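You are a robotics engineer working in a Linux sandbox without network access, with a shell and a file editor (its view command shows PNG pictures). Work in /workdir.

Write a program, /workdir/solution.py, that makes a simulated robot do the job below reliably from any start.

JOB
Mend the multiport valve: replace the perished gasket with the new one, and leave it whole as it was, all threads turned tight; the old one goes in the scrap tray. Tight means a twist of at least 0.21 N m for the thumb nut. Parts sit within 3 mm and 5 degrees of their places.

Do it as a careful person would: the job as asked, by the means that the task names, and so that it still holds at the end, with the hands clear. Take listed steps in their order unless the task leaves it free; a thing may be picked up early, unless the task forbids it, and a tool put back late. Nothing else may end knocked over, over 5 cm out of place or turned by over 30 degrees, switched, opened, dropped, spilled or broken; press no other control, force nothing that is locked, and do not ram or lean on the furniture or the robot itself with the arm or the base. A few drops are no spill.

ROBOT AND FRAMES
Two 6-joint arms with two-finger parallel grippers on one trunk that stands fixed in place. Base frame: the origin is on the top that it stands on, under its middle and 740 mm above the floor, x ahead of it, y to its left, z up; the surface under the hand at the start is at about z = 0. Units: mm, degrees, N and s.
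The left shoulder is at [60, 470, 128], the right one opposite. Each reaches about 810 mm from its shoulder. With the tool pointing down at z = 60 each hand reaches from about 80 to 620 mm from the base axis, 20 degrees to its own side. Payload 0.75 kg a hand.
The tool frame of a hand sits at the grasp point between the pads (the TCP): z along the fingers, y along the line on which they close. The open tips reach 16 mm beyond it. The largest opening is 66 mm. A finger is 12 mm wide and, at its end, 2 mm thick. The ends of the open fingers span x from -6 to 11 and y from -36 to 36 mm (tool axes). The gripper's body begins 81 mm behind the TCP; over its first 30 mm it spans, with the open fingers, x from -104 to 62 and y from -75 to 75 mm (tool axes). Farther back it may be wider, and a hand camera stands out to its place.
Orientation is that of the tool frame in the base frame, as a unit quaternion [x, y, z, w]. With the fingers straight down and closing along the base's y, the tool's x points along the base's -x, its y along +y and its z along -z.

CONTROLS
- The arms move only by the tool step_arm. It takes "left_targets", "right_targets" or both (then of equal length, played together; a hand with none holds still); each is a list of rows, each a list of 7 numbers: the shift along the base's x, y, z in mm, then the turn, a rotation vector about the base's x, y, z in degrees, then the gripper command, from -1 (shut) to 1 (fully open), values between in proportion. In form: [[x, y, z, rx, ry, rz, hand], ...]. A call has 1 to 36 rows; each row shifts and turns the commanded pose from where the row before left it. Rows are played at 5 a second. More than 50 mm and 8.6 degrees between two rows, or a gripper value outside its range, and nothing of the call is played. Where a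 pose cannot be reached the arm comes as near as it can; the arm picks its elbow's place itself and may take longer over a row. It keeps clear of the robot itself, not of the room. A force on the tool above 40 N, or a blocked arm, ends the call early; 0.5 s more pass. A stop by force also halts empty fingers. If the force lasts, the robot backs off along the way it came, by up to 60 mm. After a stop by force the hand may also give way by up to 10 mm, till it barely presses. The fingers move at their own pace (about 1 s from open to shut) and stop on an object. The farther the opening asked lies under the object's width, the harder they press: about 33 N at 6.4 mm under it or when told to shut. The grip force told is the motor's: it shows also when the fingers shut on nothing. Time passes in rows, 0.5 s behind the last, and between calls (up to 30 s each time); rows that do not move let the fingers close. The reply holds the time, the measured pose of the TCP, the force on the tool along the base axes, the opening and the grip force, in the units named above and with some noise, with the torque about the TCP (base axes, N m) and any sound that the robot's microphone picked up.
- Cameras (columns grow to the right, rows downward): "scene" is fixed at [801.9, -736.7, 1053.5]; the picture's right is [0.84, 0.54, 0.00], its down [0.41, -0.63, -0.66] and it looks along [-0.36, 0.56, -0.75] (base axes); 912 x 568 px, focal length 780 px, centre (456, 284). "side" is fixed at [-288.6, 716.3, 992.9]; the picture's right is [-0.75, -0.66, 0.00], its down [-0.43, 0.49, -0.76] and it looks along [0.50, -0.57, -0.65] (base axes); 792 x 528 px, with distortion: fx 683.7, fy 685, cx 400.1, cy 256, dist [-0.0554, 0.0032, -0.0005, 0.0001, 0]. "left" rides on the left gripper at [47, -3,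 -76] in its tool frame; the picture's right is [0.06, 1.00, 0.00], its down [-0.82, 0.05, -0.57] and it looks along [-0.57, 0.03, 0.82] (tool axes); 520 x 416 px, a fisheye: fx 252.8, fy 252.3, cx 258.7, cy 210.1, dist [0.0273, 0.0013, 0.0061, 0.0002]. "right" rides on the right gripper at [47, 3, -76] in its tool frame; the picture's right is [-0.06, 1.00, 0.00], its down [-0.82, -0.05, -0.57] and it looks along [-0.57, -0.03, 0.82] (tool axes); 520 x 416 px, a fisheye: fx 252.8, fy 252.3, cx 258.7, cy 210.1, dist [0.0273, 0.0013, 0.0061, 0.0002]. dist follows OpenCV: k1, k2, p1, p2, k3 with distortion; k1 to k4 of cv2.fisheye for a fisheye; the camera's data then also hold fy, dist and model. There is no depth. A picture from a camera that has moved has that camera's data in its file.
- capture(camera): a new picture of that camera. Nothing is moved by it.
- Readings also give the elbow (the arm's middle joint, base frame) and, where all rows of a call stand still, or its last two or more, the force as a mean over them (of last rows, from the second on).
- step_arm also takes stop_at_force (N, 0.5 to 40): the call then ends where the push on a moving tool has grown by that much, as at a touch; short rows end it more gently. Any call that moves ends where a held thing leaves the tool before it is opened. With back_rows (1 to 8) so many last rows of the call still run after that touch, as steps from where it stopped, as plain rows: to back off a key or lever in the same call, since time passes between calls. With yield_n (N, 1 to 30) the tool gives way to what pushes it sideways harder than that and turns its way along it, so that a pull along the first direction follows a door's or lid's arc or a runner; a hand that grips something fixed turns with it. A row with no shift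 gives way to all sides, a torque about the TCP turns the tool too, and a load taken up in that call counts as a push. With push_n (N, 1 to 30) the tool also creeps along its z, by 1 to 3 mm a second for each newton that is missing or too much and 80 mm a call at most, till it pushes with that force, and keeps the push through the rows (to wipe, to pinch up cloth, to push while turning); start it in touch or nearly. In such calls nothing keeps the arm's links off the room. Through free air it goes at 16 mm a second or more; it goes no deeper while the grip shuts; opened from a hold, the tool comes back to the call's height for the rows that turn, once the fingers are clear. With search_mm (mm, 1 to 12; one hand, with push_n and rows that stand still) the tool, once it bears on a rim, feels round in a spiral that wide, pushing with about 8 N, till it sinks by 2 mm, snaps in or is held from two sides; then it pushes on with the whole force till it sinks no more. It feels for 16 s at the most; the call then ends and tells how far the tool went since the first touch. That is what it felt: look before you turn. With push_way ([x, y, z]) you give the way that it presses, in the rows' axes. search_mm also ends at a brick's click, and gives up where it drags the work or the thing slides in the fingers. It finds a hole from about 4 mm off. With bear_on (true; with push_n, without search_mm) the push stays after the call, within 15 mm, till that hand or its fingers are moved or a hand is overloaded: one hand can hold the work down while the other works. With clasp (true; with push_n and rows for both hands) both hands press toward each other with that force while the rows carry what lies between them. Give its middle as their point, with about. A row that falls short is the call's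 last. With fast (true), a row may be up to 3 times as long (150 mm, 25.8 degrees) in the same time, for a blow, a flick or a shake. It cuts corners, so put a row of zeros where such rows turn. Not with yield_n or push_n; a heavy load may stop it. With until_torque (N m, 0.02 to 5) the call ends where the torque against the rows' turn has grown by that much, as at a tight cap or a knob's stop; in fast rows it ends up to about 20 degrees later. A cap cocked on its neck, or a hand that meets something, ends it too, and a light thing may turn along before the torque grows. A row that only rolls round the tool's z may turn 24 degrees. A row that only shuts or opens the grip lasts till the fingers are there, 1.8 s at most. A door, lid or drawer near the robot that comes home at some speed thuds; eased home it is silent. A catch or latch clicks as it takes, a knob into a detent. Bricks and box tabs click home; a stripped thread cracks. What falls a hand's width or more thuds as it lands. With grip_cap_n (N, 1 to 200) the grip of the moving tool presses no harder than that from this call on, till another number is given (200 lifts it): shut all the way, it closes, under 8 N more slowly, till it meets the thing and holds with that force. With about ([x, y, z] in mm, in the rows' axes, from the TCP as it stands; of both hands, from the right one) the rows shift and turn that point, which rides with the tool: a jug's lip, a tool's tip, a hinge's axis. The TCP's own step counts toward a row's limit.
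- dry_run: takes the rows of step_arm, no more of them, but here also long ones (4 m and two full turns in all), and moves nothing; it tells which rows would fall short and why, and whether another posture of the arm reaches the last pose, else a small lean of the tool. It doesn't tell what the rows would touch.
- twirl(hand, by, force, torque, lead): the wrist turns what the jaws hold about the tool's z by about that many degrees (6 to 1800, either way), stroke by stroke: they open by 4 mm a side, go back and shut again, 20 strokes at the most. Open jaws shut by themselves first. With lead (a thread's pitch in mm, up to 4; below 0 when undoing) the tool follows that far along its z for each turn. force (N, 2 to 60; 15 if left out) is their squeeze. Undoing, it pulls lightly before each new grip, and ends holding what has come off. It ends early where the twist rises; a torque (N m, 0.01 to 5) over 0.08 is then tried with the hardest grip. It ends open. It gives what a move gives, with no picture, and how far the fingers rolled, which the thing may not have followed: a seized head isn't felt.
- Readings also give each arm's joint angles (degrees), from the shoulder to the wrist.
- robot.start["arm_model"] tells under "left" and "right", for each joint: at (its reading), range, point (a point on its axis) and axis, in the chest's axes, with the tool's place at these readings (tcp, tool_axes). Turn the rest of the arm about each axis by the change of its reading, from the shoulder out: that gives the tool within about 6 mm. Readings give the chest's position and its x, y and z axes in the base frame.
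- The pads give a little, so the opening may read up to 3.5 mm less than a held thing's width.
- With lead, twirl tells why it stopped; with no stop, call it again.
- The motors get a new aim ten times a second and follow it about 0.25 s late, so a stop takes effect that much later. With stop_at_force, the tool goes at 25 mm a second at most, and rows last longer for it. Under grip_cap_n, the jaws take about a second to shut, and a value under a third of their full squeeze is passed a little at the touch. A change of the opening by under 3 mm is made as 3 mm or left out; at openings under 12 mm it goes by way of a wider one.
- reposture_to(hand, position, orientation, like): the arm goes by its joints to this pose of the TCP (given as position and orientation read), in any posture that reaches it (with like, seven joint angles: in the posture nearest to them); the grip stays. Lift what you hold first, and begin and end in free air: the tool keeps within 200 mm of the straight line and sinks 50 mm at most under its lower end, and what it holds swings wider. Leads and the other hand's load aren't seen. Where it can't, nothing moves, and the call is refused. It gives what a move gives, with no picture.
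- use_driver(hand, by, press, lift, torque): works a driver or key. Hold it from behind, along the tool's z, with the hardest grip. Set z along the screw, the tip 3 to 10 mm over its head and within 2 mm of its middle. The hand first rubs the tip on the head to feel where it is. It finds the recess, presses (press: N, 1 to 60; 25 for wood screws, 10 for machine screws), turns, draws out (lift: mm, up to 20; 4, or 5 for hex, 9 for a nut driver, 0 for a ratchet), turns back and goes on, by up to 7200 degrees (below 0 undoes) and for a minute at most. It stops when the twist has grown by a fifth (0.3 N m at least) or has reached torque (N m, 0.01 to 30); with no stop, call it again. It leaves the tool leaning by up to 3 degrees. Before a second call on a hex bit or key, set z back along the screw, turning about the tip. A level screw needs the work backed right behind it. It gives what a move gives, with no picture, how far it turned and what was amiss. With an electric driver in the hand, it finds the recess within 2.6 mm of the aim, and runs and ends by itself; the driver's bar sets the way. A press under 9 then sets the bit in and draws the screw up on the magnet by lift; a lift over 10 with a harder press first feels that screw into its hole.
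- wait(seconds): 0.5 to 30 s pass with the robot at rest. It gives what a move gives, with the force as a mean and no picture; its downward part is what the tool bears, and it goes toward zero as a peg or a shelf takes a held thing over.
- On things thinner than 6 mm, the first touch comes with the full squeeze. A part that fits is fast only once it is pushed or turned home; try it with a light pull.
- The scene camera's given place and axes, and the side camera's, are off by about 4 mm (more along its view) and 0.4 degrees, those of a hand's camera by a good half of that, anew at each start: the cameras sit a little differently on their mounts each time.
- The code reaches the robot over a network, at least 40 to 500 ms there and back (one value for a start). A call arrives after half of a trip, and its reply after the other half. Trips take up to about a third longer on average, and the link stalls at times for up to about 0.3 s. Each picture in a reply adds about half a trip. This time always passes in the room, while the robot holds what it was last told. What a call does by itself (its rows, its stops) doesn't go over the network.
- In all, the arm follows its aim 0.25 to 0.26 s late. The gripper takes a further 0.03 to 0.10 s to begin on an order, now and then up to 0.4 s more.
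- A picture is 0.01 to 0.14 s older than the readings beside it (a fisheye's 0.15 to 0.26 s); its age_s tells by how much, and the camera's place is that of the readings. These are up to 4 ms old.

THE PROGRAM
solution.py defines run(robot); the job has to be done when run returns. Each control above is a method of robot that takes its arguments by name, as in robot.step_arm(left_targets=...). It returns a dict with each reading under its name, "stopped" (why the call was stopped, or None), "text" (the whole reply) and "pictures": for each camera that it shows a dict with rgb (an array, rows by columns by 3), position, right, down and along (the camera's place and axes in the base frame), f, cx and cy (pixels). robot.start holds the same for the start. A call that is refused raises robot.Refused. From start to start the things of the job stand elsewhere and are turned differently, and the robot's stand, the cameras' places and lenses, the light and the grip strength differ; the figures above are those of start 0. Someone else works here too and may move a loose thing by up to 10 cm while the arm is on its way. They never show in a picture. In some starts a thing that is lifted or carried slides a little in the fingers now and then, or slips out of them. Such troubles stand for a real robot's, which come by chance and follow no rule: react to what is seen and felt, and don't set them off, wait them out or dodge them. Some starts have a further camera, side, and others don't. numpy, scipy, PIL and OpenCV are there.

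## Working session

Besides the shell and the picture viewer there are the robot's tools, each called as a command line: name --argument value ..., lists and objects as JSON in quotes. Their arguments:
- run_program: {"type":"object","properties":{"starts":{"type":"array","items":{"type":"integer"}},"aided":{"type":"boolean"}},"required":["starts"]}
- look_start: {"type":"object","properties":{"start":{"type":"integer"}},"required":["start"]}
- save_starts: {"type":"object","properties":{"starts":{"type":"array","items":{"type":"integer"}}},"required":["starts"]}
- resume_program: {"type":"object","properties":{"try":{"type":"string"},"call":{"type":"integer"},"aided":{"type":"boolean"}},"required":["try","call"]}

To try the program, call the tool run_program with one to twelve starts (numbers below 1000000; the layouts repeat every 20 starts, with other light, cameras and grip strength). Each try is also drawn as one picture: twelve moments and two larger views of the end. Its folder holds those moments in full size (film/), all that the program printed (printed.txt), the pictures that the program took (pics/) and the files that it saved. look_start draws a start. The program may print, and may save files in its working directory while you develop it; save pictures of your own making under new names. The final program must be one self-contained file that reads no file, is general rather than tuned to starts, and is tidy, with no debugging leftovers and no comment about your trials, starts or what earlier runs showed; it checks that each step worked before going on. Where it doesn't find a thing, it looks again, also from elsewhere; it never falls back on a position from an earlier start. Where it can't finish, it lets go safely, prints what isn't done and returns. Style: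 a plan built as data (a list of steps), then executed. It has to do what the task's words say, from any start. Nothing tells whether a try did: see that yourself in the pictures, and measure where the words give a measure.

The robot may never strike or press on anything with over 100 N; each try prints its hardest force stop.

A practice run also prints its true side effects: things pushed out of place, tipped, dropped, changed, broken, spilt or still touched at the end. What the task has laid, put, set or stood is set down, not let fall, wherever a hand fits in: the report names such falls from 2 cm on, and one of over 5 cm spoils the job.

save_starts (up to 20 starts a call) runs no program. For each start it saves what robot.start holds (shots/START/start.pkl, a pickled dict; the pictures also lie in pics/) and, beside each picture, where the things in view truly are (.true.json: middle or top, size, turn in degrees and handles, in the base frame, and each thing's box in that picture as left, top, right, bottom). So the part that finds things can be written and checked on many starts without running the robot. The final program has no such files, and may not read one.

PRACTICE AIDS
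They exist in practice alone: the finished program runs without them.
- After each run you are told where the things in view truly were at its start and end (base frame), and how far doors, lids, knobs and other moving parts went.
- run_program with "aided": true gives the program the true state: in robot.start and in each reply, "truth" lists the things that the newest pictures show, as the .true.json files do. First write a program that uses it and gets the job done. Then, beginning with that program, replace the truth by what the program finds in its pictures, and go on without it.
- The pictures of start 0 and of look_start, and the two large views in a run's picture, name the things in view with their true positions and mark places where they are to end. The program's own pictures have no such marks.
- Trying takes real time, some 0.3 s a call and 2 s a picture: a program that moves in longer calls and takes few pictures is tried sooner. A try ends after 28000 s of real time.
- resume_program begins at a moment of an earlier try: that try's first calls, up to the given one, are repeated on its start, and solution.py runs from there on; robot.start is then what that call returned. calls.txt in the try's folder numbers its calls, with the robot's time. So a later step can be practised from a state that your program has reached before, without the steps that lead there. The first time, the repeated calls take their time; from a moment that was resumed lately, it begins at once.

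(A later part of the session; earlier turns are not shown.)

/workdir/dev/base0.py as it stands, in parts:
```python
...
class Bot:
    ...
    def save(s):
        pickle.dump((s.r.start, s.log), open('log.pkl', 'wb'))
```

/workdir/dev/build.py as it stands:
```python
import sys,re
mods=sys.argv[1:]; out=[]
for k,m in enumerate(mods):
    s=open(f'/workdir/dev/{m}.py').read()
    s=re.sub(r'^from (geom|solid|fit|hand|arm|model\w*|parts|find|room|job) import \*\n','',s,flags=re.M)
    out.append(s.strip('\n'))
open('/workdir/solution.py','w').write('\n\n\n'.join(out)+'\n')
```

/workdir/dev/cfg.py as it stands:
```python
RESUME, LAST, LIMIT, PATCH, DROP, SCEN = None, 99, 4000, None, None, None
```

run_program --starts '[160,161,162,163,164,166,167,169,170,172,173,175]'

```text
start 160: the program ran to its end; ended at 1800 s after 631 calls; force stops 0; side effects: none; picture: runs/049_start160/film.png
truly, at the start (base frame, mm): new gasket middle [360.0, 193.0, 16.0], turned -106.0 degrees; valve cover middle [308.0, 0.0, 100.0], turned -90.0 degrees; thumb nut middle [374.0, 0.0, 104.0], turned -90.0 degrees; thumb nut middle [255.0, 76.0, 104.0], turned -90.0 degrees; thumb nut middle [254.0, -76.0, 104.0], turned -90.0 degrees; selector lever middle [264.0, 0.0, 139.0], turned -90.0 degrees; valve scrap top [392.0, -216.0, 4.0], turned -117.0 degrees; packing card middle [360.0, 193.0, 6.0], turned -116.0 degrees; scrap tray middle [392.0, -216.0, 16.0], turned -117.0 degrees; leaflet middle [622.0, 90.0, 133.0], turned -93.0 degrees
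truly, at the end (base frame, mm): new gasket middle [290.0, -1.0, 73.0], turned -91.0 degrees; valve cover middle [308.0, 0.0, 100.0], turned -89.0 degrees; thumb nut middle [374.0, 0.0, 104.0], turned 94.0 degrees; thumb nut middle [255.0, 76.0, 104.0], turned 165.0 degrees; thumb nut middle [254.0, -76.0, 104.0], turned -139.0 degrees; selector lever middle [265.0, 0.0, 139.0], turned -90.0 degrees; perished gasket middle [391.0, -217.0, 8.0], turned -90.0 degrees; valve scrap top [393.0, -215.0, 4.0], turned -117.0 degrees; scrap tray middle [393.0, -215.0, 16.0], turned -117.0 degrees; packing card middle [360.0, 193.0, 6.0], turned -116.0 degrees
The valve is whole again, with the new gasket in it; the old one is in the tray.

start 161: the program ran to its end; ended at 2083 s after 731 calls; force stops 0; side effects: none; picture: runs/049_start161/film.png
truly, at the start (base frame, mm): new gasket middle [211.0, 283.0, 16.0], turned -119.0 degrees; valve cover middle [158.0, 50.0, 100.0], turned -90.0 degrees; thumb nut middle [224.0, 50.0, 104.0], turned -90.0 degrees; thumb nut middle [105.0, 126.0, 104.0], turned -90.0 degrees; thumb nut middle [105.0, -26.0, 104.0], turned -90.0 degrees; selector lever middle [114.0, 50.0, 139.0], turned -90.0 degrees; valve scrap top [129.0, -236.0, 4.0], turned -128.0 degrees; packing card middle [211.0, 283.0, 6.0], turned -129.0 degrees; leaflet middle [465.0, 65.0, 133.0], turned -96.0 degrees; scrap tray middle [129.0, -236.0, 16.0], turned -128.0 degrees
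truly, at the end (base frame, mm): new gasket middle [140.0, 51.0, 73.0], turned -90.0 degrees; valve cover middle [158.0, 49.0, 100.0], turned -90.0 degrees; thumb nut middle [224.0, 50.0, 104.0], turned -159.0 degrees; thumb nut middle [104.0, 126.0, 104.0], turned 141.0 degrees; thumb nut middle [104.0, -26.0, 104.0], turned -6.0 degrees; selector lever middle [115.0, 50.0, 139.0], turned -90.0 degrees; perished gasket middle [129.0, -238.0, 8.0], turned -15.0 degrees; valve scrap top [129.0, -236.0, 4.0], turned -128.0 degrees; packing card middle [211.0, 283.0, 6.0], turned -129.0 degrees; scrap tray middle [129.0, -236.0, 16.0], turned -128.0 degrees
park cover: stopped in row 29 (left hand): the held thing left the tool; the commanded pose is now the measured one
The valve is whole again, with the new gasket in it; the old one is in the tray.

start 162: the program ran to its end; ended at 2024 s after 699 calls; force stops 0; side effects: none; picture: runs/049_start162/film.png
truly, at the start (base frame, mm): new gasket middle [142.0, 255.0, 16.0], turned -100.0 degrees; valve cover middle [158.0, 0.0, 100.0], turned -90.0 degrees; thumb nut middle [224.0, 0.0, 104.0], turned -90.0 degrees; thumb nut middle [105.0, 76.0, 104.0], turned -90.0 degrees; thumb nut middle [104.0, -76.0, 104.0], turned -90.0 degrees; selector lever middle [114.0, 0.0, 139.0], turned -90.0 degrees; valve scrap top [131.0, -189.0, 4.0], turned -88.0 degrees; leaflet middle [496.0, -25.0, 133.0], turned -87.0 degrees; scrap tray middle [131.0, -189.0, 16.0], turned -88.0 degrees; packing card middle [142.0, 255.0, 6.0], turned -110.0 degrees
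truly, at the end (base frame, mm): new gasket middle [140.0, 0.0, 73.0], turned -90.0 degrees; valve cover middle [159.0, 0.0, 100.0], turned -90.0 degrees; thumb nut middle [224.0, 0.0, 104.0], turned -131.0 degrees; thumb nut middle [105.0, 76.0, 104.0], turned -169.0 degrees; thumb nut middle [104.0, -76.0, 104.0], turned -102.0 degrees; selector lever middle [115.0, 0.0, 139.0], turned -90.0 degrees; perished gasket middle [131.0, -190.0, 8.0], turned -30.0 degrees; valve scrap top [131.0, -189.0, 4.0], turned -88.0 degrees; packing card middle [142.0, 255.0, 6.0], turned -110.0 degrees; scrap tray middle [131.0, -189.0, 16.0], turned -88.0 degrees
fit_in rotor: the rotor does not sit in its place
The valve is whole again, with the new gasket in it; the old one is in the tray.

start 163: the program ran to its end; ended at 1661 s after 627 calls; force stops 0; side effects: none; picture: runs/049_start163/film.png
truly, at the start (base frame, mm): new gasket middle [348.0, 163.0, 16.0], turned -47.0 degrees; valve cover middle [258.0, 0.0, 100.0], turned -90.0 degrees; thumb nut middle [324.0, 0.0, 104.0], turned -90.0 degrees; thumb nut middle [205.0, 76.0, 104.0], turned -90.0 degrees; thumb nut middle [205.0, -76.0, 104.0], turned -90.0 degrees; selector lever middle [214.0, 0.0, 139.0], turned -90.0 degrees; valve scrap top [236.0, -319.0, 4.0], turned -56.0 degrees; packing card middle [348.0, 163.0, 6.0], turned -57.0 degrees; scrap tray middle [236.0, -319.0, 16.0], turned -56.0 degrees; leaflet middle [596.0, -19.0, 133.0], turned -83.0 degrees
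truly, at the end (base frame, mm): new gasket middle [241.0, 0.0, 73.0], turned -18.0 degrees; valve rotor middle [240.0, 0.0, 110.0], turned -89.0 degrees; valve cover middle [258.0, 0.0, 100.0], turned -90.0 degrees; thumb nut middle [324.0, 0.0, 104.0], turned -137.0 degrees; thumb nut middle [205.0, 76.0, 104.0], turned -157.0 degrees; thumb nut middle [205.0, -76.0, 104.0], turned -131.0 degrees; selector lever middle [214.0, -1.0, 139.0], turned -90.0 degrees; perished gasket middle [235.0, -320.0, 8.0], turned -90.0 degrees; valve scrap top [236.0, -318.0, 4.0], turned -56.0 degrees; scrap tray middle [236.0, -318.0, 16.0], turned -56.0 degrees; packing card middle [348.0, 163.0, 6.0], turned -57.0 degrees
The valve is whole again, with the new gasket in it; the old one is in the tray.

start 164: the program ran to its end; ended at 1883 s after 631 calls; force stops 0; side effects: none; picture: runs/049_start164/film.png
truly, at the start (base frame, mm): new gasket middle [188.0, 271.0, 16.0], turned -81.0 degrees; valve cover middle [208.0, 0.0, 100.0], turned -90.0 degrees; thumb nut middle [274.0, 0.0, 104.0], turned -90.0 degrees; thumb nut middle [155.0, 76.0, 104.0], turned -90.0 degrees; thumb nut middle [154.0, -76.0, 104.0], turned -90.0 degrees; selector lever middle [164.0, 0.0, 139.0], turned -90.0 degrees; valve scrap top [169.0, -233.0, 4.0], turned -129.0 degrees; leaflet middle [516.0, 87.0, 133.0], turned -108.0 degrees; scrap tray middle [169.0, -233.0, 16.0], turned -129.0 degrees; packing card middle [188.0, 271.0, 6.0], turned -91.0 degrees
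truly, at the end (base frame, mm): new gasket middle [190.0, -1.0, 73.0], turned -90.0 degrees; valve cover middle [208.0, 0.0, 100.0], turned -90.0 degrees; thumb nut middle [274.0, 0.0, 104.0], turned -153.0 degrees; thumb nut middle [155.0, 76.0, 104.0], turned 178.0 degrees; thumb nut middle [154.0, -76.0, 104.0], turned -113.0 degrees; selector lever middle [164.0, -1.0, 139.0], turned -89.0 degrees; perished gasket middle [168.0, -233.0, 8.0], turned -105.0 degrees; valve scrap top [169.0, -233.0, 4.0], turned -129.0 degrees; packing card middle [188.0, 271.0, 6.0], turned -91.0 degrees; scrap tray middle [169.0, -233.0, 16.0], turned -129.0 degrees
The valve is whole again, with the new gasket in it; the old one is in the tray.

start 166: the program ran to its end; ended at 1747 s after 619 calls; force stops 0; side effects: none; picture: runs/049_start166/film.png
truly, at the start (base frame, mm): new gasket middle [330.0, 341.0, 16.0], turned -100.0 degrees; valve cover middle [258.0, 50.0, 100.0], turned -90.0 degrees; thumb nut middle [324.0, 50.0, 104.0], turned -90.0 degrees; thumb nut middle [205.0, 126.0, 104.0], turned -90.0 degrees; thumb nut middle [205.0, -26.0, 104.0], turned -90.0 degrees; selector lever middle [214.0, 50.0, 139.0], turned -90.0 degrees; valve scrap top [200.0, -208.0, 4.0], turned -123.0 degrees; packing card middle [330.0, 341.0, 6.0], turned -110.0 degrees; leaflet middle [572.0, -4.0, 133.0], turned -91.0 degrees; scrap tray middle [200.0, -208.0, 16.0], turned -123.0 degrees
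truly, at the end (base frame, mm): new gasket middle [239.0, 51.0, 73.0], turned -90.0 degrees; valve cover middle [259.0, 49.0, 100.0], turned -90.0 degrees; thumb nut middle [324.0, 50.0, 104.0], turned -155.0 degrees; thumb nut middle [205.0, 126.0, 104.0], turned -141.0 degrees; thumb nut middle [205.0, -26.0, 104.0], turned -160.0 degrees; selector lever middle [215.0, 50.0, 139.0], turned -90.0 degrees; perished gasket middle [200.0, -208.0, 8.0], turned -60.0 degrees; valve scrap top [202.0, -206.0, 4.0], turned -123.0 degrees; packing card middle [330.0, 341.0, 6.0], turned -110.0 degrees; scrap tray middle [202.0, -206.0, 16.0], turned -123.0 degrees
The valve is whole again, with the new gasket in it; the old one is in the tray.

start 167: the program ran to its end; ended at 1673 s after 629 calls; force stops 0; side effects: none; picture: runs/049_start167/film.png
truly, at the start (base frame, mm): new gasket middle [352.0, 239.0, 16.0], turned -65.0 degrees; valve cover middle [308.0, 0.0, 100.0], turned -90.0 degrees; thumb nut middle [374.0, 0.0, 104.0], turned -90.0 degrees; thumb nut middle [255.0, 76.0, 104.0], turned -90.0 degrees; thumb nut middle [254.0, -76.0, 104.0], turned -90.0 degrees; selector lever middle [264.0, 0.0, 139.0], turned -90.0 degrees; valve scrap top [303.0, -261.0, 4.0], turned -80.0 degrees; packing card middle [352.0, 239.0, 6.0], turned -75.0 degrees; scrap tray middle [303.0, -261.0, 16.0], turned -80.0 degrees; leaflet middle [603.0, 103.0, 133.0], turned -83.0 degrees
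truly, at the end (base frame, mm): new gasket middle [290.0, -1.0, 73.0], turned -90.0 degrees; valve rotor middle [290.0, 0.0, 110.0], turned -90.0 degrees; valve cover middle [307.0, 0.0, 100.0], turned -90.0 degrees; thumb nut middle [374.0, 0.0, 104.0], turned -97.0 degrees; thumb nut middle [255.0, 76.0, 104.0], turned -126.0 degrees; thumb nut middle [254.0, -76.0, 104.0], turned -117.0 degrees; selector lever middle [264.0, -1.0, 139.0], turned -90.0 degrees; perished gasket middle [302.0, -263.0, 8.0], turned -90.0 degrees; valve scrap top [304.0, -261.0, 4.0], turned -80.0 degrees; scrap tray middle [304.0, -261.0, 16.0], turned -80.0 degrees; packing card middle [351.0, 239.0, 6.0], turned -75.0 degrees
The valve is whole again, with the new gasket in it; the old one is in the tray.

start 169: the program ran to its end; ended at 1844 s after 728 calls; force stops 0; side effects: none; picture: runs/049_start169/film.png
truly, at the start (base frame, mm): new gasket middle [209.0, 221.0, 16.0], turned -93.0 degrees; valve cover middle [158.0, 50.0, 100.0], turned -90.0 degrees; thumb nut middle [224.0, 50.0, 104.0], turned -90.0 degrees; thumb nut middle [105.0, 126.0, 104.0], turned -90.0 degrees; thumb nut middle [105.0, -26.0, 104.0], turned -90.0 degrees; selector lever middle [114.0, 50.0, 139.0], turned -90.0 degrees; valve scrap top [167.0, -203.0, 4.0], turned -62.0 degrees; packing card middle [209.0, 221.0, 6.0], turned -103.0 degrees; leaflet middle [474.0, 114.0, 133.0], turned -75.0 degrees; scrap tray middle [167.0, -203.0, 16.0], turned -62.0 degrees
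truly, at the end (base frame, mm): new gasket middle [141.0, 49.0, 73.0], turned -90.0 degrees; valve cover middle [158.0, 50.0, 100.0], turned -90.0 degrees; thumb nut middle [224.0, 50.0, 104.0], turned 177.0 degrees; thumb nut middle [104.0, 126.0, 104.0], turned 175.0 degrees; thumb nut middle [104.0, -26.0, 104.0], turned 95.0 degrees; selector lever middle [115.0, 50.0, 139.0], turned -91.0 degrees; perished gasket middle [166.0, -202.0, 8.0], turned -30.0 degrees; valve scrap top [167.0, -203.0, 4.0], turned -62.0 degrees; packing card middle [208.0, 221.0, 6.0], turned -103.0 degrees; scrap tray middle [167.0, -203.0, 16.0], turned -62.0 degrees
The valve is whole again, with the new gasket in it; the old one is in the tray.

start 170: the program ran to its end; ended at 2040 s after 666 calls; force stops 0; side effects: none; picture: runs/049_start170/film.png
truly, at the start (base frame, mm): new gasket middle [248.0, 274.0, 16.0], turned -75.0 degrees; valve cover middle [308.0, 0.0, 100.0], turned -90.0 degrees; thumb nut middle [374.0, 0.0, 104.0], turned -90.0 degrees; thumb nut middle [255.0, 76.0, 104.0], turned -90.0 degrees; thumb nut middle [254.0, -76.0, 104.0], turned -90.0 degrees; selector lever middle [264.0, 0.0, 139.0], turned -90.0 degrees; valve scrap top [287.0, -323.0, 4.0], turned -84.0 degrees; packing card middle [248.0, 274.0, 6.0], turned -85.0 degrees; scrap tray middle [287.0, -323.0, 16.0], turned -84.0 degrees; leaflet middle [596.0, -3.0, 133.0], turned -94.0 degrees
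truly, at the end (base frame, mm): new gasket middle [290.0, 0.0, 73.0], turned -90.0 degrees; valve rotor middle [290.0, -1.0, 110.0], turned -90.0 degrees; valve cover middle [308.0, -1.0, 100.0], turned -90.0 degrees; thumb nut middle [374.0, 0.0, 104.0], turned -17.0 degrees; thumb nut middle [255.0, 76.0, 104.0], turned -145.0 degrees; thumb nut middle [254.0, -76.0, 104.0], turned 0.0 degrees; selector lever middle [264.0, -1.0, 139.0], turned -90.0 degrees; perished gasket middle [286.0, -324.0, 8.0], turned -90.0 degrees; valve scrap top [288.0, -322.0, 4.0], turned -84.0 degrees; scrap tray middle [288.0, -322.0, 16.0], turned -84.0 degrees; packing card middle [249.0, 275.0, 6.0], turned -85.0 degrees
The valve is whole again, with the new gasket in it; the old one is in the tray.

start 172: the program ran to its end; ended at 1123 s after 434 calls; force stops 0; side effects: valve gasket old was dropped, not set down; picture: runs/049_start172/film.png
truly, at the start (base frame, mm): new gasket middle [218.0, 253.0, 16.0], turned -75.0 degrees; valve cover middle [208.0, 0.0, 100.0], turned -90.0 degrees; thumb nut middle [274.0, 0.0, 104.0], turned -90.0 degrees; thumb nut middle [155.0, 76.0, 104.0], turned -90.0 degrees; thumb nut middle [154.0, -76.0, 104.0], turned -90.0 degrees; selector lever middle [164.0, 0.0, 139.0], turned -90.0 degrees; valve scrap top [198.0, -307.0, 4.0], turned -113.0 degrees; packing card middle [218.0, 253.0, 6.0], turned -85.0 degrees; leaflet middle [538.0, 10.0, 133.0], turned -77.0 degrees; scrap tray middle [198.0, -307.0, 16.0], turned -113.0 degrees
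truly, at the end (base frame, mm): new gasket middle [218.0, 253.0, 16.0], turned -75.0 degrees; valve rotor middle [296.0, -516.0, 33.0], turned -179.0 degrees; valve cover middle [445.0, -398.0, 25.0], turned -135.0 degrees; thumb nut middle [283.0, -157.0, 23.0], turned -128.0 degrees; thumb nut middle [347.0, 115.0, 23.0], turned -172.0 degrees; thumb nut middle [373.0, -76.0, 23.0], turned -53.0 degrees; selector lever middle [352.0, -203.0, 9.0], turned -44.0 degrees; perished gasket middle [435.0, -159.0, 52.0], turned -41.0 degrees; valve scrap top [198.0, -307.0, 4.0], turned -113.0 degrees; scrap tray middle [198.0, -307.0, 16.0], turned -113.0 degrees; packing card middle [218.0, 253.0, 6.0], turned -85.0 degrees
scrap old gasket: the old gasket has swung in the fingers
scrap old gasket: stopped in row 13 (right hand): the held thing left the tool; the commanded pose is now the measured one
scrap old gasket: the old gasket is not to be found
scrap old gasket: the old gasket is not to be found
scrap old gasket: the old gasket is not to be found
scrap old gasket: the old gasket is not to be found
scrap old gasket: the old gasket is not to be found
Not done: scrap old gasket; fit_in new gasket; fit_in rotor; fit_in cover; fit_in nut 1; screw nut 1; fit_in nut 2; screw nut 2; fit_in nut 3; screw nut 3; align rotor; fit_in lever; align lever; clear_hands

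start 173: the program ran to its end; ended at 1861 s after 669 calls; force stops 0; side effects: none; picture: runs/049_start173/film.png
truly, at the start (base frame, mm): new gasket middle [260.0, 120.0, 16.0], turned -61.0 degrees; valve cover middle [258.0, -50.0, 100.0], turned -90.0 degrees; thumb nut middle [324.0, -50.0, 104.0], turned -90.0 degrees; thumb nut middle [205.0, 26.0, 104.0], turned -90.0 degrees; thumb nut middle [205.0, -126.0, 104.0], turned -90.0 degrees; selector lever middle [214.0, -50.0, 139.0], turned -90.0 degrees; valve scrap top [276.0, -277.0, 4.0], turned -128.0 degrees; scrap tray middle [276.0, -277.0, 16.0], turned -128.0 degrees; packing card middle [260.0, 120.0, 6.0], turned -71.0 degrees; leaflet middle [568.0, 47.0, 133.0], turned -91.0 degrees
truly, at the end (base frame, mm): new gasket middle [239.0, -50.0, 73.0], turned -90.0 degrees; valve rotor middle [240.0, -51.0, 110.0], turned -90.0 degrees; valve cover middle [259.0, -51.0, 100.0], turned -90.0 degrees; thumb nut middle [324.0, -50.0, 104.0], turned -138.0 degrees; thumb nut middle [205.0, 26.0, 104.0], turned -145.0 degrees; thumb nut middle [204.0, -126.0, 104.0], turned -168.0 degrees; selector lever middle [214.0, -51.0, 139.0], turned -90.0 degrees; perished gasket middle [277.0, -278.0, 8.0], turned -120.0 degrees; valve scrap top [276.0, -277.0, 4.0], turned -128.0 degrees; scrap tray middle [276.0, -277.0, 16.0], turned -128.0 degrees
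fit_in new gasket: the new gasket does not sit in its place
The valve is whole again, with the new gasket in it; the old one is in the tray.

start 175: the program ran to its end; ended at 1768 s after 639 calls; force stops 0; side effects: none; picture: runs/049_start175/film.png
truly, at the start (base frame, mm): new gasket middle [228.0, 228.0, 16.0], turned -78.0 degrees; valve cover middle [208.0, -50.0, 100.0], turned -90.0 degrees; thumb nut middle [274.0, -50.0, 104.0], turned -90.0 degrees; thumb nut middle [155.0, 26.0, 104.0], turned -90.0 degrees; thumb nut middle [154.0, -126.0, 104.0], turned -90.0 degrees; selector lever middle [164.0, -50.0, 139.0], turned -90.0 degrees; valve scrap top [259.0, -288.0, 4.0], turned -101.0 degrees; scrap tray middle [259.0, -288.0, 16.0], turned -101.0 degrees; packing card middle [228.0, 228.0, 6.0], turned -88.0 degrees; leaflet middle [542.0, 12.0, 133.0], turned -78.0 degrees
truly, at the end (base frame, mm): new gasket middle [190.0, -50.0, 73.0], turned -90.0 degrees; valve rotor middle [190.0, -49.0, 110.0], turned -90.0 degrees; valve cover middle [209.0, -50.0, 100.0], turned -90.0 degrees; thumb nut middle [274.0, -50.0, 104.0], turned -140.0 degrees; thumb nut middle [155.0, 26.0, 104.0], turned 123.0 degrees; thumb nut middle [154.0, -126.0, 104.0], turned 148.0 degrees; selector lever middle [164.0, -50.0, 139.0], turned -89.0 degrees; perished gasket middle [260.0, -290.0, 8.0], turned -120.0 degrees; valve scrap top [260.0, -288.0, 4.0], turned -101.0 degrees; scrap tray middle [260.0, -288.0, 16.0], turned -101.0 degrees; packing card middle [229.0, 228.0, 6.0], turned -88.0 degrees
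The valve is whole again, with the new gasket in it; the old one is in the tray.
```

```bash
cd /workdir; grep -n "left the tool" runs/049_start172/calls.txt | cut -c1-200; awk 'NR>262 && NR<300' runs/049_start172/calls.txt | cut -c1-170; ls runs/049_start172/pics | grep png | sed -n 48,80p | tr '\n' ' '; grep -B12 -A14 "has swung" runs/048_start137/say.txt | cut -c1-220
```

```text
263 755.8 s step_arm
264 756.6 s step_arm
265 757.9 s step_arm
266 760.4 s step_arm
267 760.5 s capture
268 766.7 s step_arm
269 766.8 s capture
270 769.6 s step_arm
271 770.6 s step_arm
272 771.8 s step_arm
273 773.3 s step_arm
274 776.0 s step_arm
275 779.3 s step_arm
276 779.4 s capture
277 785.2 s step_arm
278 789.7 s step_arm
279 789.8 s capture
280 794.1 s step_arm
281 795.0 s step_arm
282 796.2 s step_arm
283 798.9 s step_arm
284 802.4 s step_arm
285 802.6 s capture
286 808.0 s step_arm
287 808.1 s capture
288 814.2 s step_arm
289 814.4 s capture
290 818.1 s step_arm
291 818.2 s capture
292 821.9 s step_arm
293 822.0 s capture
294 826.7 s step_arm
295 826.8 s capture
296 832.2 s step_arm
297 836.1 s step_arm
298 836.2 s capture
299 839.8 s step_arm
335_right.png 337_right.png 339_right.png 341_right.png 343_right.png 347_left.png 349_left.png 351_left.png 354_right.png 356_right.png 358_right.png 360_right.png 364_right.png 366_right.png 368_right.png 371_right.png 373_right.png 375_right.png 378_left.png 380_left.png 382_left.png 385_right.png 387_right.png 389_right.png 391_right.png 396_right.png 398_right.png 400_right.png 402_right.png 404_right.png 406_right.png 409_left.png 411_left.png #267 t=804    sink -3.5 [ 1.1 -0.2 -0.9] F [0.4, 1.5, 13.7]
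#268 t=806    sink -5.6 [ 1.  -0.3 -1. ] F [-2.7, -4.0, 21.5]
#272 t=811 look right arm [0. 0. 0. 0. 0. 0.] old gasket:185/0.90 nut 3:38/0.96 tray:183/0.82
       old gasket moved [-0.3 -0.4 -1.1  0.   0.1  0.2] at [ 238.9 -224.6    2.2] y-45 t0.5 true [237, -226, 8] y-45 t0 err [ 1.9  1.4 -1.8]
==== step 11 fit_in ('new gasket',) #272 t=811 real 474 cpu 48
#275 t=819 look left arm [ 0.4  0.1  0.1 -0.   0.   0. ] new gasket:411/0.82 nut 1:77/0.91 body:66/0.62
       new gasket moved [-1.6 -0.1 -0.2  0.4 -0.1  0.1] at [300.8 174.   10.3] y18 t0.6 true [300, 174, 16] y18 t0 err [ 0.9 -0.  -1.7]
#279 t=825 took new gasket left T [317.4 150.9  29.8] head -53 lean 1 q [ 51.  20. 103.   0.  58.  -1.] gap 4.20
pull 6 [-0.9  1.   5.2] -5.90
wide new gasket 0.14 38/0.21 6/0.15 85/0.28 87/0.29 297/0.76 298/0.76 299/0.76 84/0.16 71/0.12 67/0.11 39/0.09 79/0.20 70/0.19 37/0.16 39/0.18
#283 t=832 look left arm [ 0.3  0.1 -0.2 -0.   0.   0. ] cover:6/1.00 new gasket:299/0.76 nut 1:10/0.89 body:176/0.83
       new gasket moved [  5.2 -14.8 -28.4 -52.  -15.8  -1.7] at [308.5 163.5  78.3] y23 t53.7 true [306, 166, 82] y6 t54 err [ 0.7  0.1 -1.4]
PRINT fit_in new gasket: the new gasket has swung in the fingers
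#286 t=842 look left arm [-0.   0.1 -0.2  0.1 -0.1  0. ] cover:6/0.67 rotor:34/0.95 new gasket:294/0.76 body:366/0.89
       new gasket moved [-0.1 -0.2 -0.  -0.  -0.3  0.2] at [309.2 162.3 174.6] y23 t54.1 true [306, 165, 179] y6 t54 err [ 1.4 -0.  -2.1]
#289 t=849    sink 13.8 [ 0.1 -0.5 15.6] F [3.9, -4.7, 0.9]
#290 t=850    sink 11.6 [-0.9  0.1 11.1] F [0.4, -1.3, 3.3]
#291 t=851    sink 9.5 [-0.8 -0.   9.2] F [0.2, -1.3, 4.2]
#292 t=852    sink 7.3 [-0.4 -0.8  6.1] F [0.3, -0.4, 3.1]
#293 t=853    sink 5.1 [-1.4 -0.8  5.1] F [2.9, -4.1, 1.9]
#294 t=854    sink 2.9 [-1.7 -0.4  1.4] F [0.4, -0.5, 4.1]
#295 t=856    sink 0.7 [-1.9 -0.   0.2] F [4.1, -5.6, 0.4]
#296 t=857    sink -1.5 [-2.8  1.  -3. ] F [-0.8, 0.8, 4.2]
#297 t=858    sink -3.6 [-1.6 -0.6 -4. ] F [-0.7, 0.0, 5.8]
#298 t=860    sink -5.8 [-0.3 -2.1 -5.6] F [1.0, -2.5, 8.4]
#299 t=861    sink -8.0 [ 1.2 -3.5 -7.1] F [-0.3, -2.7, 8.0]
#304 t=870 look left arm [0. 0. 0. 0. 0. 0.] lever:86/0.94 cover:116/0.93 new gasket:272/0.83 body:47/0.89
```

View /workdir/runs/049_start172/film.png

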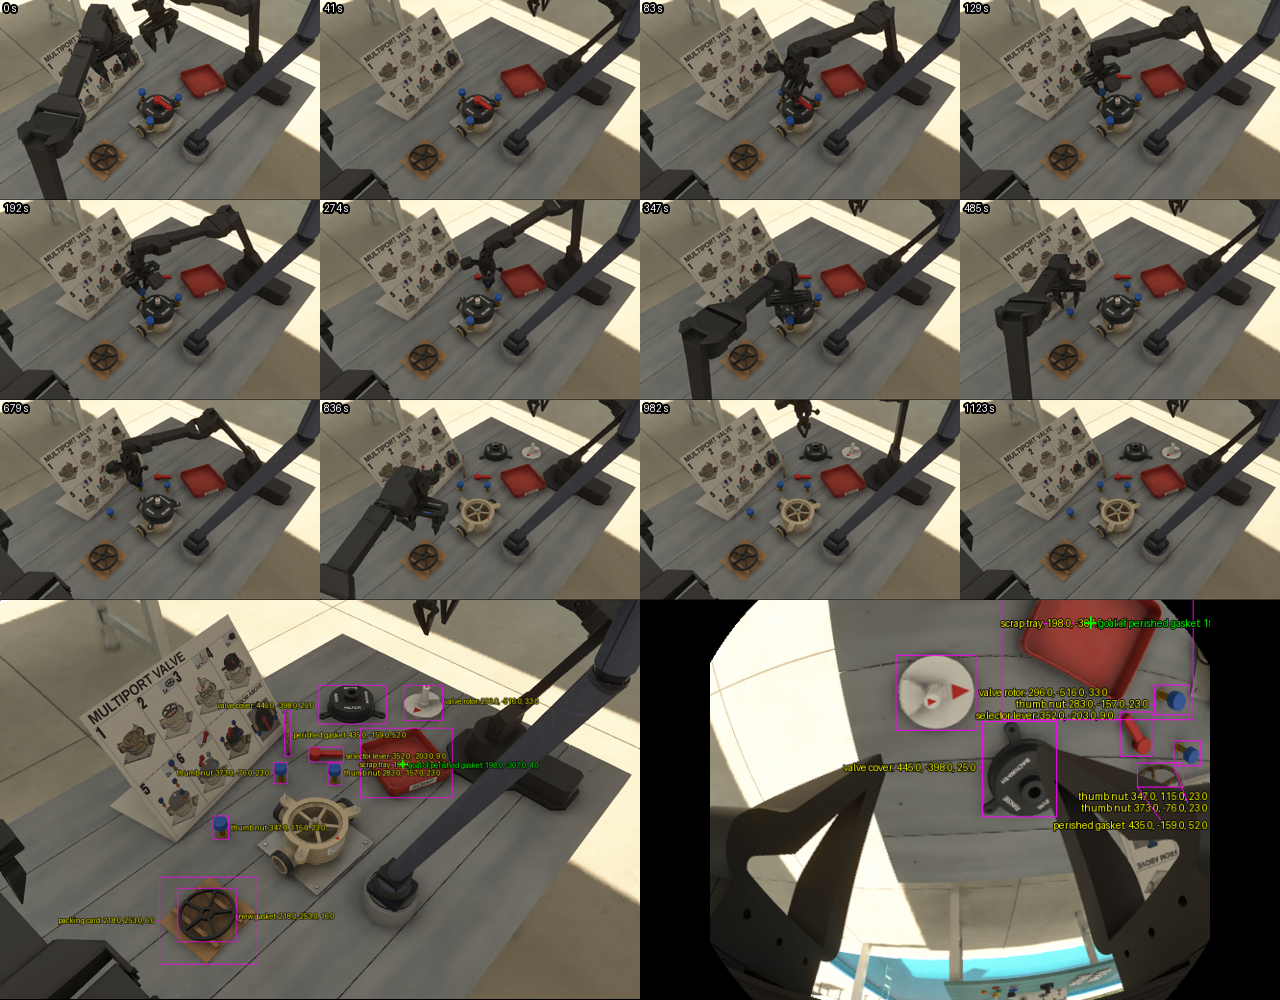

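```bash
cd /workdir/runs/049_start172; ls pics | grep png | head -48 | tr '\n' ' '; ls film; grep -A40 "PRINT fit_in new gasket: the new gasket has swung" ../048_start137/say.txt | tail -27 | cut -c1-200
```

```text
000_left.png 000_right.png 000_scene.png 000_side.png 002_left.png 005_right.png 006_scene.png 009_left.png 011_left.png 014_left.png 016_left.png 019_left.png 021_left.png 025_right.png 028_right.png 031_right.png 033_right.png 036_right.png 038_right.png 041_right.png 054_right.png 056_right.png 068_right.png 071_right.png 120_right.png 122_right.png 132_right.png 136_left.png 192_left.png 194_left.png 204_left.png 207_right.png 256_right.png 258_right.png 268_right.png 270_right.png 278_right.png 280_right.png 290_right.png 292_right.png 302_right.png 304_right.png 314_right.png 316_right.png 323_right.png 326_right.png 333_right.png 335_right.png 00_0s.png
01_41s.png
02_83s.png
03_129s.png
04_192s.png
05_274s.png
06_347s.png
07_485s.png
08_679s.png
09_836s.png
10_982s.png
11_1123s.png
#304 t=870 look left arm [0. 0. 0. 0. 0. 0.] lever:86/0.94 cover:116/0.93 new gasket:272/0.83 body:47/0.89
       new gasket moved [ 1.2 -4.6 -1.1  0.3  0.5  1. ] at [212.4 278.8  -1.7] y1 t0.5 true [211, 279, 4] y1 t0 err [ 1.5 -0.2 -1.7]
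#306 t=875 look left arm [-0.1  0.1 -0.2  0.  -0.  -0. ] lever:49/0.86 cover:179/0.82 nut 1:32/0.94 nut 2:33/0.92 body:137/0.80
#308 t=880 look left arm [ 0. -0.  0.  0. -0. -0.] lever:77/0.91 cover:223/0.87 nut 1:37/0.88 nut 2:32/0.98 body:169/0.81
#308 t=880 spot new gasket [212.4 278.5  -2.1] y1 t1 228 0.85 0.61 true [211, 279, 4] y1 t0 err [ 1.4 -0.6 -2.1]
#310 t=888 look left arm [0. 0. 0. 0. 0. 0.] lever:81/0.86 cover:128/0.94 new gasket:260/0.82 body:43/0.85
       new gasket moved [ 0.  -0.   0.5 -0.  -0.  -0.1] at [212.5 278.5  -1.5] y1 t0.9 true [211, 279, 4] y1 t0 err [ 1.5 -0.6 -1.5]
#317 t=899 took new gasket left T [221.6 249.8  21.2] head -71 lean 0 q [ 54.  -1. 135.  -0.  46. -15.] gap 4.20
pull 6 [-1.7  0.6  6.4] -6.60
  #319 t=903.6 step_arm ['stopped in row 10 (left hand): the held thing left the tool; the commanded pose is now the measured one'] STOPPED stopped in row 10 (left hand): the held thing left the tool;
PRINT fit_in new gasket: stopped in row 10 (left hand): the held thing left the tool; the commanded pose is now the measured one
#324 t=912 look left arm [-0.   0.1 -0.  -0.  -0.  -0. ] lever:47/0.84 cover:175/0.79 nut 1:30/0.89 nut 2:33/0.89 body:143/0.83
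#326 t=918 look left arm [ 0.1 -0.1  0.1  0.   0.   0. ] lever:76/0.88 cover:228/0.88 nut 1:36/0.85 nut 2:21/0.98 body:166/0.81
#326 t=918 spot new gasket [215.  273.3  -0.1] y1 t1 332 0.88 0.58 true [214, 274, 6] y1 t2 err [ 1.  -0.7 -2.1]
#328 t=926 look left arm [0. 0. 0. 0. 0. 0.] lever:81/0.88 cover:111/0.94 new gasket:472/0.82 body:43/0.82
       new gasket moved [-0.2  0.4  0.6 -0.5 -0.2 -0. ] at [214.7 273.6   0.5] y1 t1.0 true [214, 274, 6] y1 t2 err [ 0.7 -0.3 -1.5]
#332 t=932 took new gasket left T [224.  247.4  19.8] head -71 lean 2 q [ 54.  -1. 135.   1.  44. -16.] gap 4.20
pull 6 [ 0.7 -1.8  7.5] -5.50
#336 t=939 look left arm [0. 0. 0. 0. 0. 0.] lever:42/0.90 cover:67/0.87 new gasket:456/0.76 nut 2:39/0.89 body:16/1.00
       new gasket moved [-0.1 -0.1  1.1 -0.7 -0.3  0.3] at [215.6 273.  103.1] y1 t2.4 true [215, 273, 107] y1 t2 err [0.5 0.2 0.1]
#338 t=944 look left arm [-0.1  0.1  0.  -0.  -0.   0. ] old gasket:27/0.84 new gasket:417/0.72 nut 1:47/0.96 nut 3:13/0.83 tray:17/0.93 body:462/0.91
       new gasket moved [ 0.2 -0.5 -2.4 -4.3 -1.4 -0.1] at [193.7   0.9 162.5] y0 t4.6 true [192, 1, 166] y0 t4 err [1.6 0.2 0.5]
wide new gasket 0.69 364/0.70
#340 t=948 look left arm [ 0.2 -0.   0.5  0.   0.   0. ] old gasket:73/0.88 new gasket:360/0.69 nut 1:32/0.90 tray:23/0.85 body:354/0.75
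       new gasket moved [ 0.   0.1 -1.7  1.   0.2  0. ] at [189.6  -1.2  86.3] y-0 t0.9 true [188, -1, 91] y0 t0 err [ 1.7 -0.3 -0.7]
#345 t=956    sink 14.4 [ 0.4 -0.5 14.2] F [0.8, -0.9, 4.2]
#346 t=958    sink 12.2 [-0.7 -0.7 12.9] F [-0.4, 2.5, 1.5]
```

```bash
cd /workdir/runs/049_start172; cat pics/335_right.json | head -c 700; python3 - <<'E'
from PIL import Image
import numpy as np
n=['323_right','326_right','333_right','335_right','337_right','339_right','341_right','343_right','354_right']
ims=[np.array(Image.open(f'pics/{k}.png').convert('RGB')) for k in n]
Image.fromarray(np.vstack([np.hstack(ims[i:i+3]) for i in (0,3,6)])).save('/tmp/o.png')
E
```

```text
{"position": [540.5, -204.8, 315.3], "right": [0.8454, -0.534, -0.0118], "down": [-0.5012, -0.8008, 0.328], "along": [-0.1846, -0.2713, -0.9447], "f": 252.8, "cx": 258.7, "cy": 210.1, "fy": 252.3, "dist": [0.0273, 0.0013, 0.0061, 0.0002], "model": "fisheye", "age_s": 0.215}
```

View /tmp/o.png

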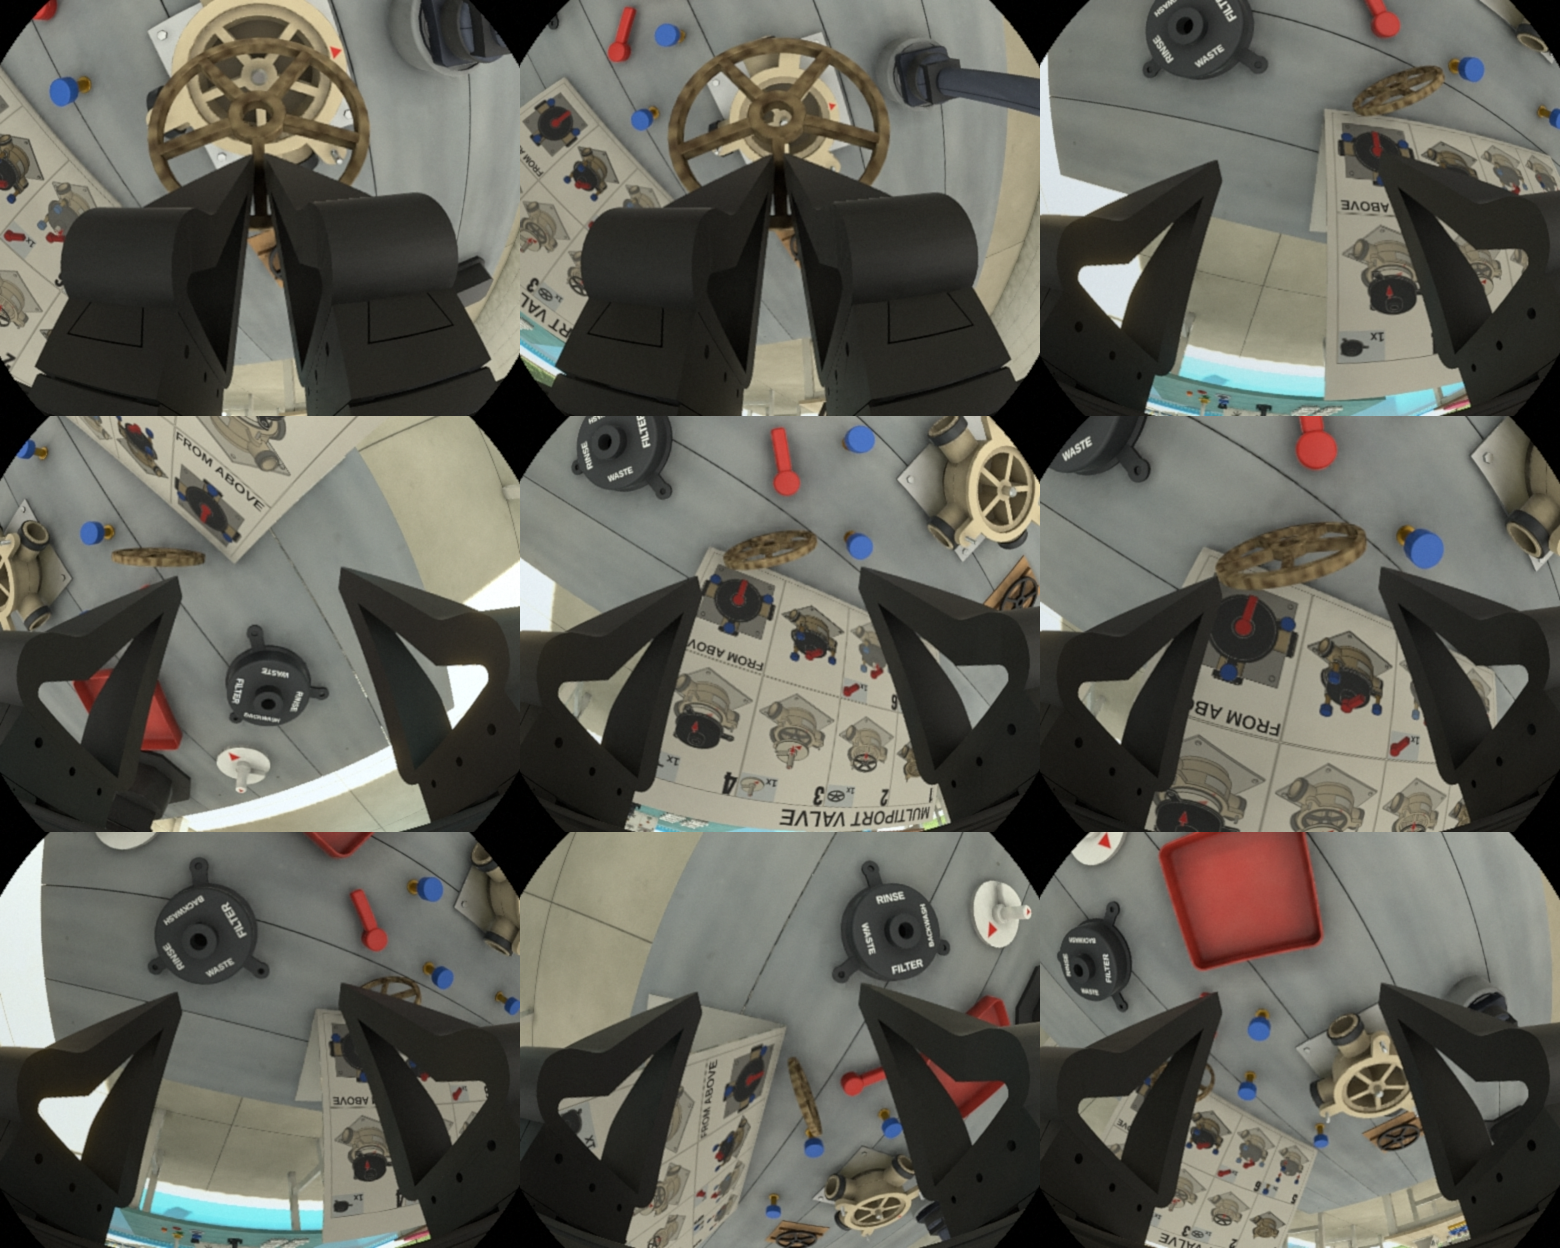

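```bash
cd /workdir; wc -l solution.py dev/*.py | tail -40; cmp solution.py runs/049_start160/solution.py && echo same; cat dev/final.sh; cat dev/mk.sh
```

```text
    13 dev/t52.py
    12 dev/t53.py
    20 dev/t54.py
    18 dev/t55.py
    17 dev/t56.py
    17 dev/t57.py
    42 dev/t58.py
    11 dev/t59.py
    14 dev/t6.py
    13 dev/t60.py
    15 dev/t61.py
     6 dev/t62.py
    16 dev/t63.py
     8 dev/t64.py
    21 dev/t65.py
    32 dev/t66.py
    21 dev/t67.py
    11 dev/t68.py
    10 dev/t69.py
    44 dev/t7.py
    20 dev/t70.py
    31 dev/t71.py
    13 dev/t72.py
    20 dev/t8.py
    27 dev/t9.py
    13 dev/tr.py
    19 dev/x1.py
    48 dev/x10.py
    42 dev/x11.py
    54 dev/x12.py
    20 dev/x2.py
    24 dev/x3.py
    38 dev/x4.py
    25 dev/x5.py
    34 dev/x6.py
    31 dev/x7.py
    25 dev/x8.py
    52 dev/x9.py
    31 dev/xcommon.py
 15933 total
same
#!/bin/bash
cd /workdir
python3 dev/build.py geom solid fit hand parts find arm room job
(cat dev/head.txt; grep -v '# DEV$' solution.py) > /tmp/sol.py && mv /tmp/sol.py solution.py
python3 -c "import solution" && wc solution.py
awk 'length>125' solution.py | wc -l
#!/bin/bash
# usage: mk.sh LAST [RUN STEP]
cd /workdir
R=None; [ -n "$2" ] && R="('$2', $3)"
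echo "RESUME, LAST, LIMIT, PATCH, DROP, SCEN = $R, $1, ${LIMIT:-4000}, ${PATCH:-None}, ${DROP:-None}, ${SCEN:-None}" > dev/cfg.py
python3 dev/build.py geom solid fit hand parts find arm room job harness cfg devrun && python3 -c "import solution"
[ -n "$2" ] && python3 -c "import pickle; print('call', pickle.load(open('/workdir/runs/$2/state.pkl','rb'))[$3]['call'])"
true
```

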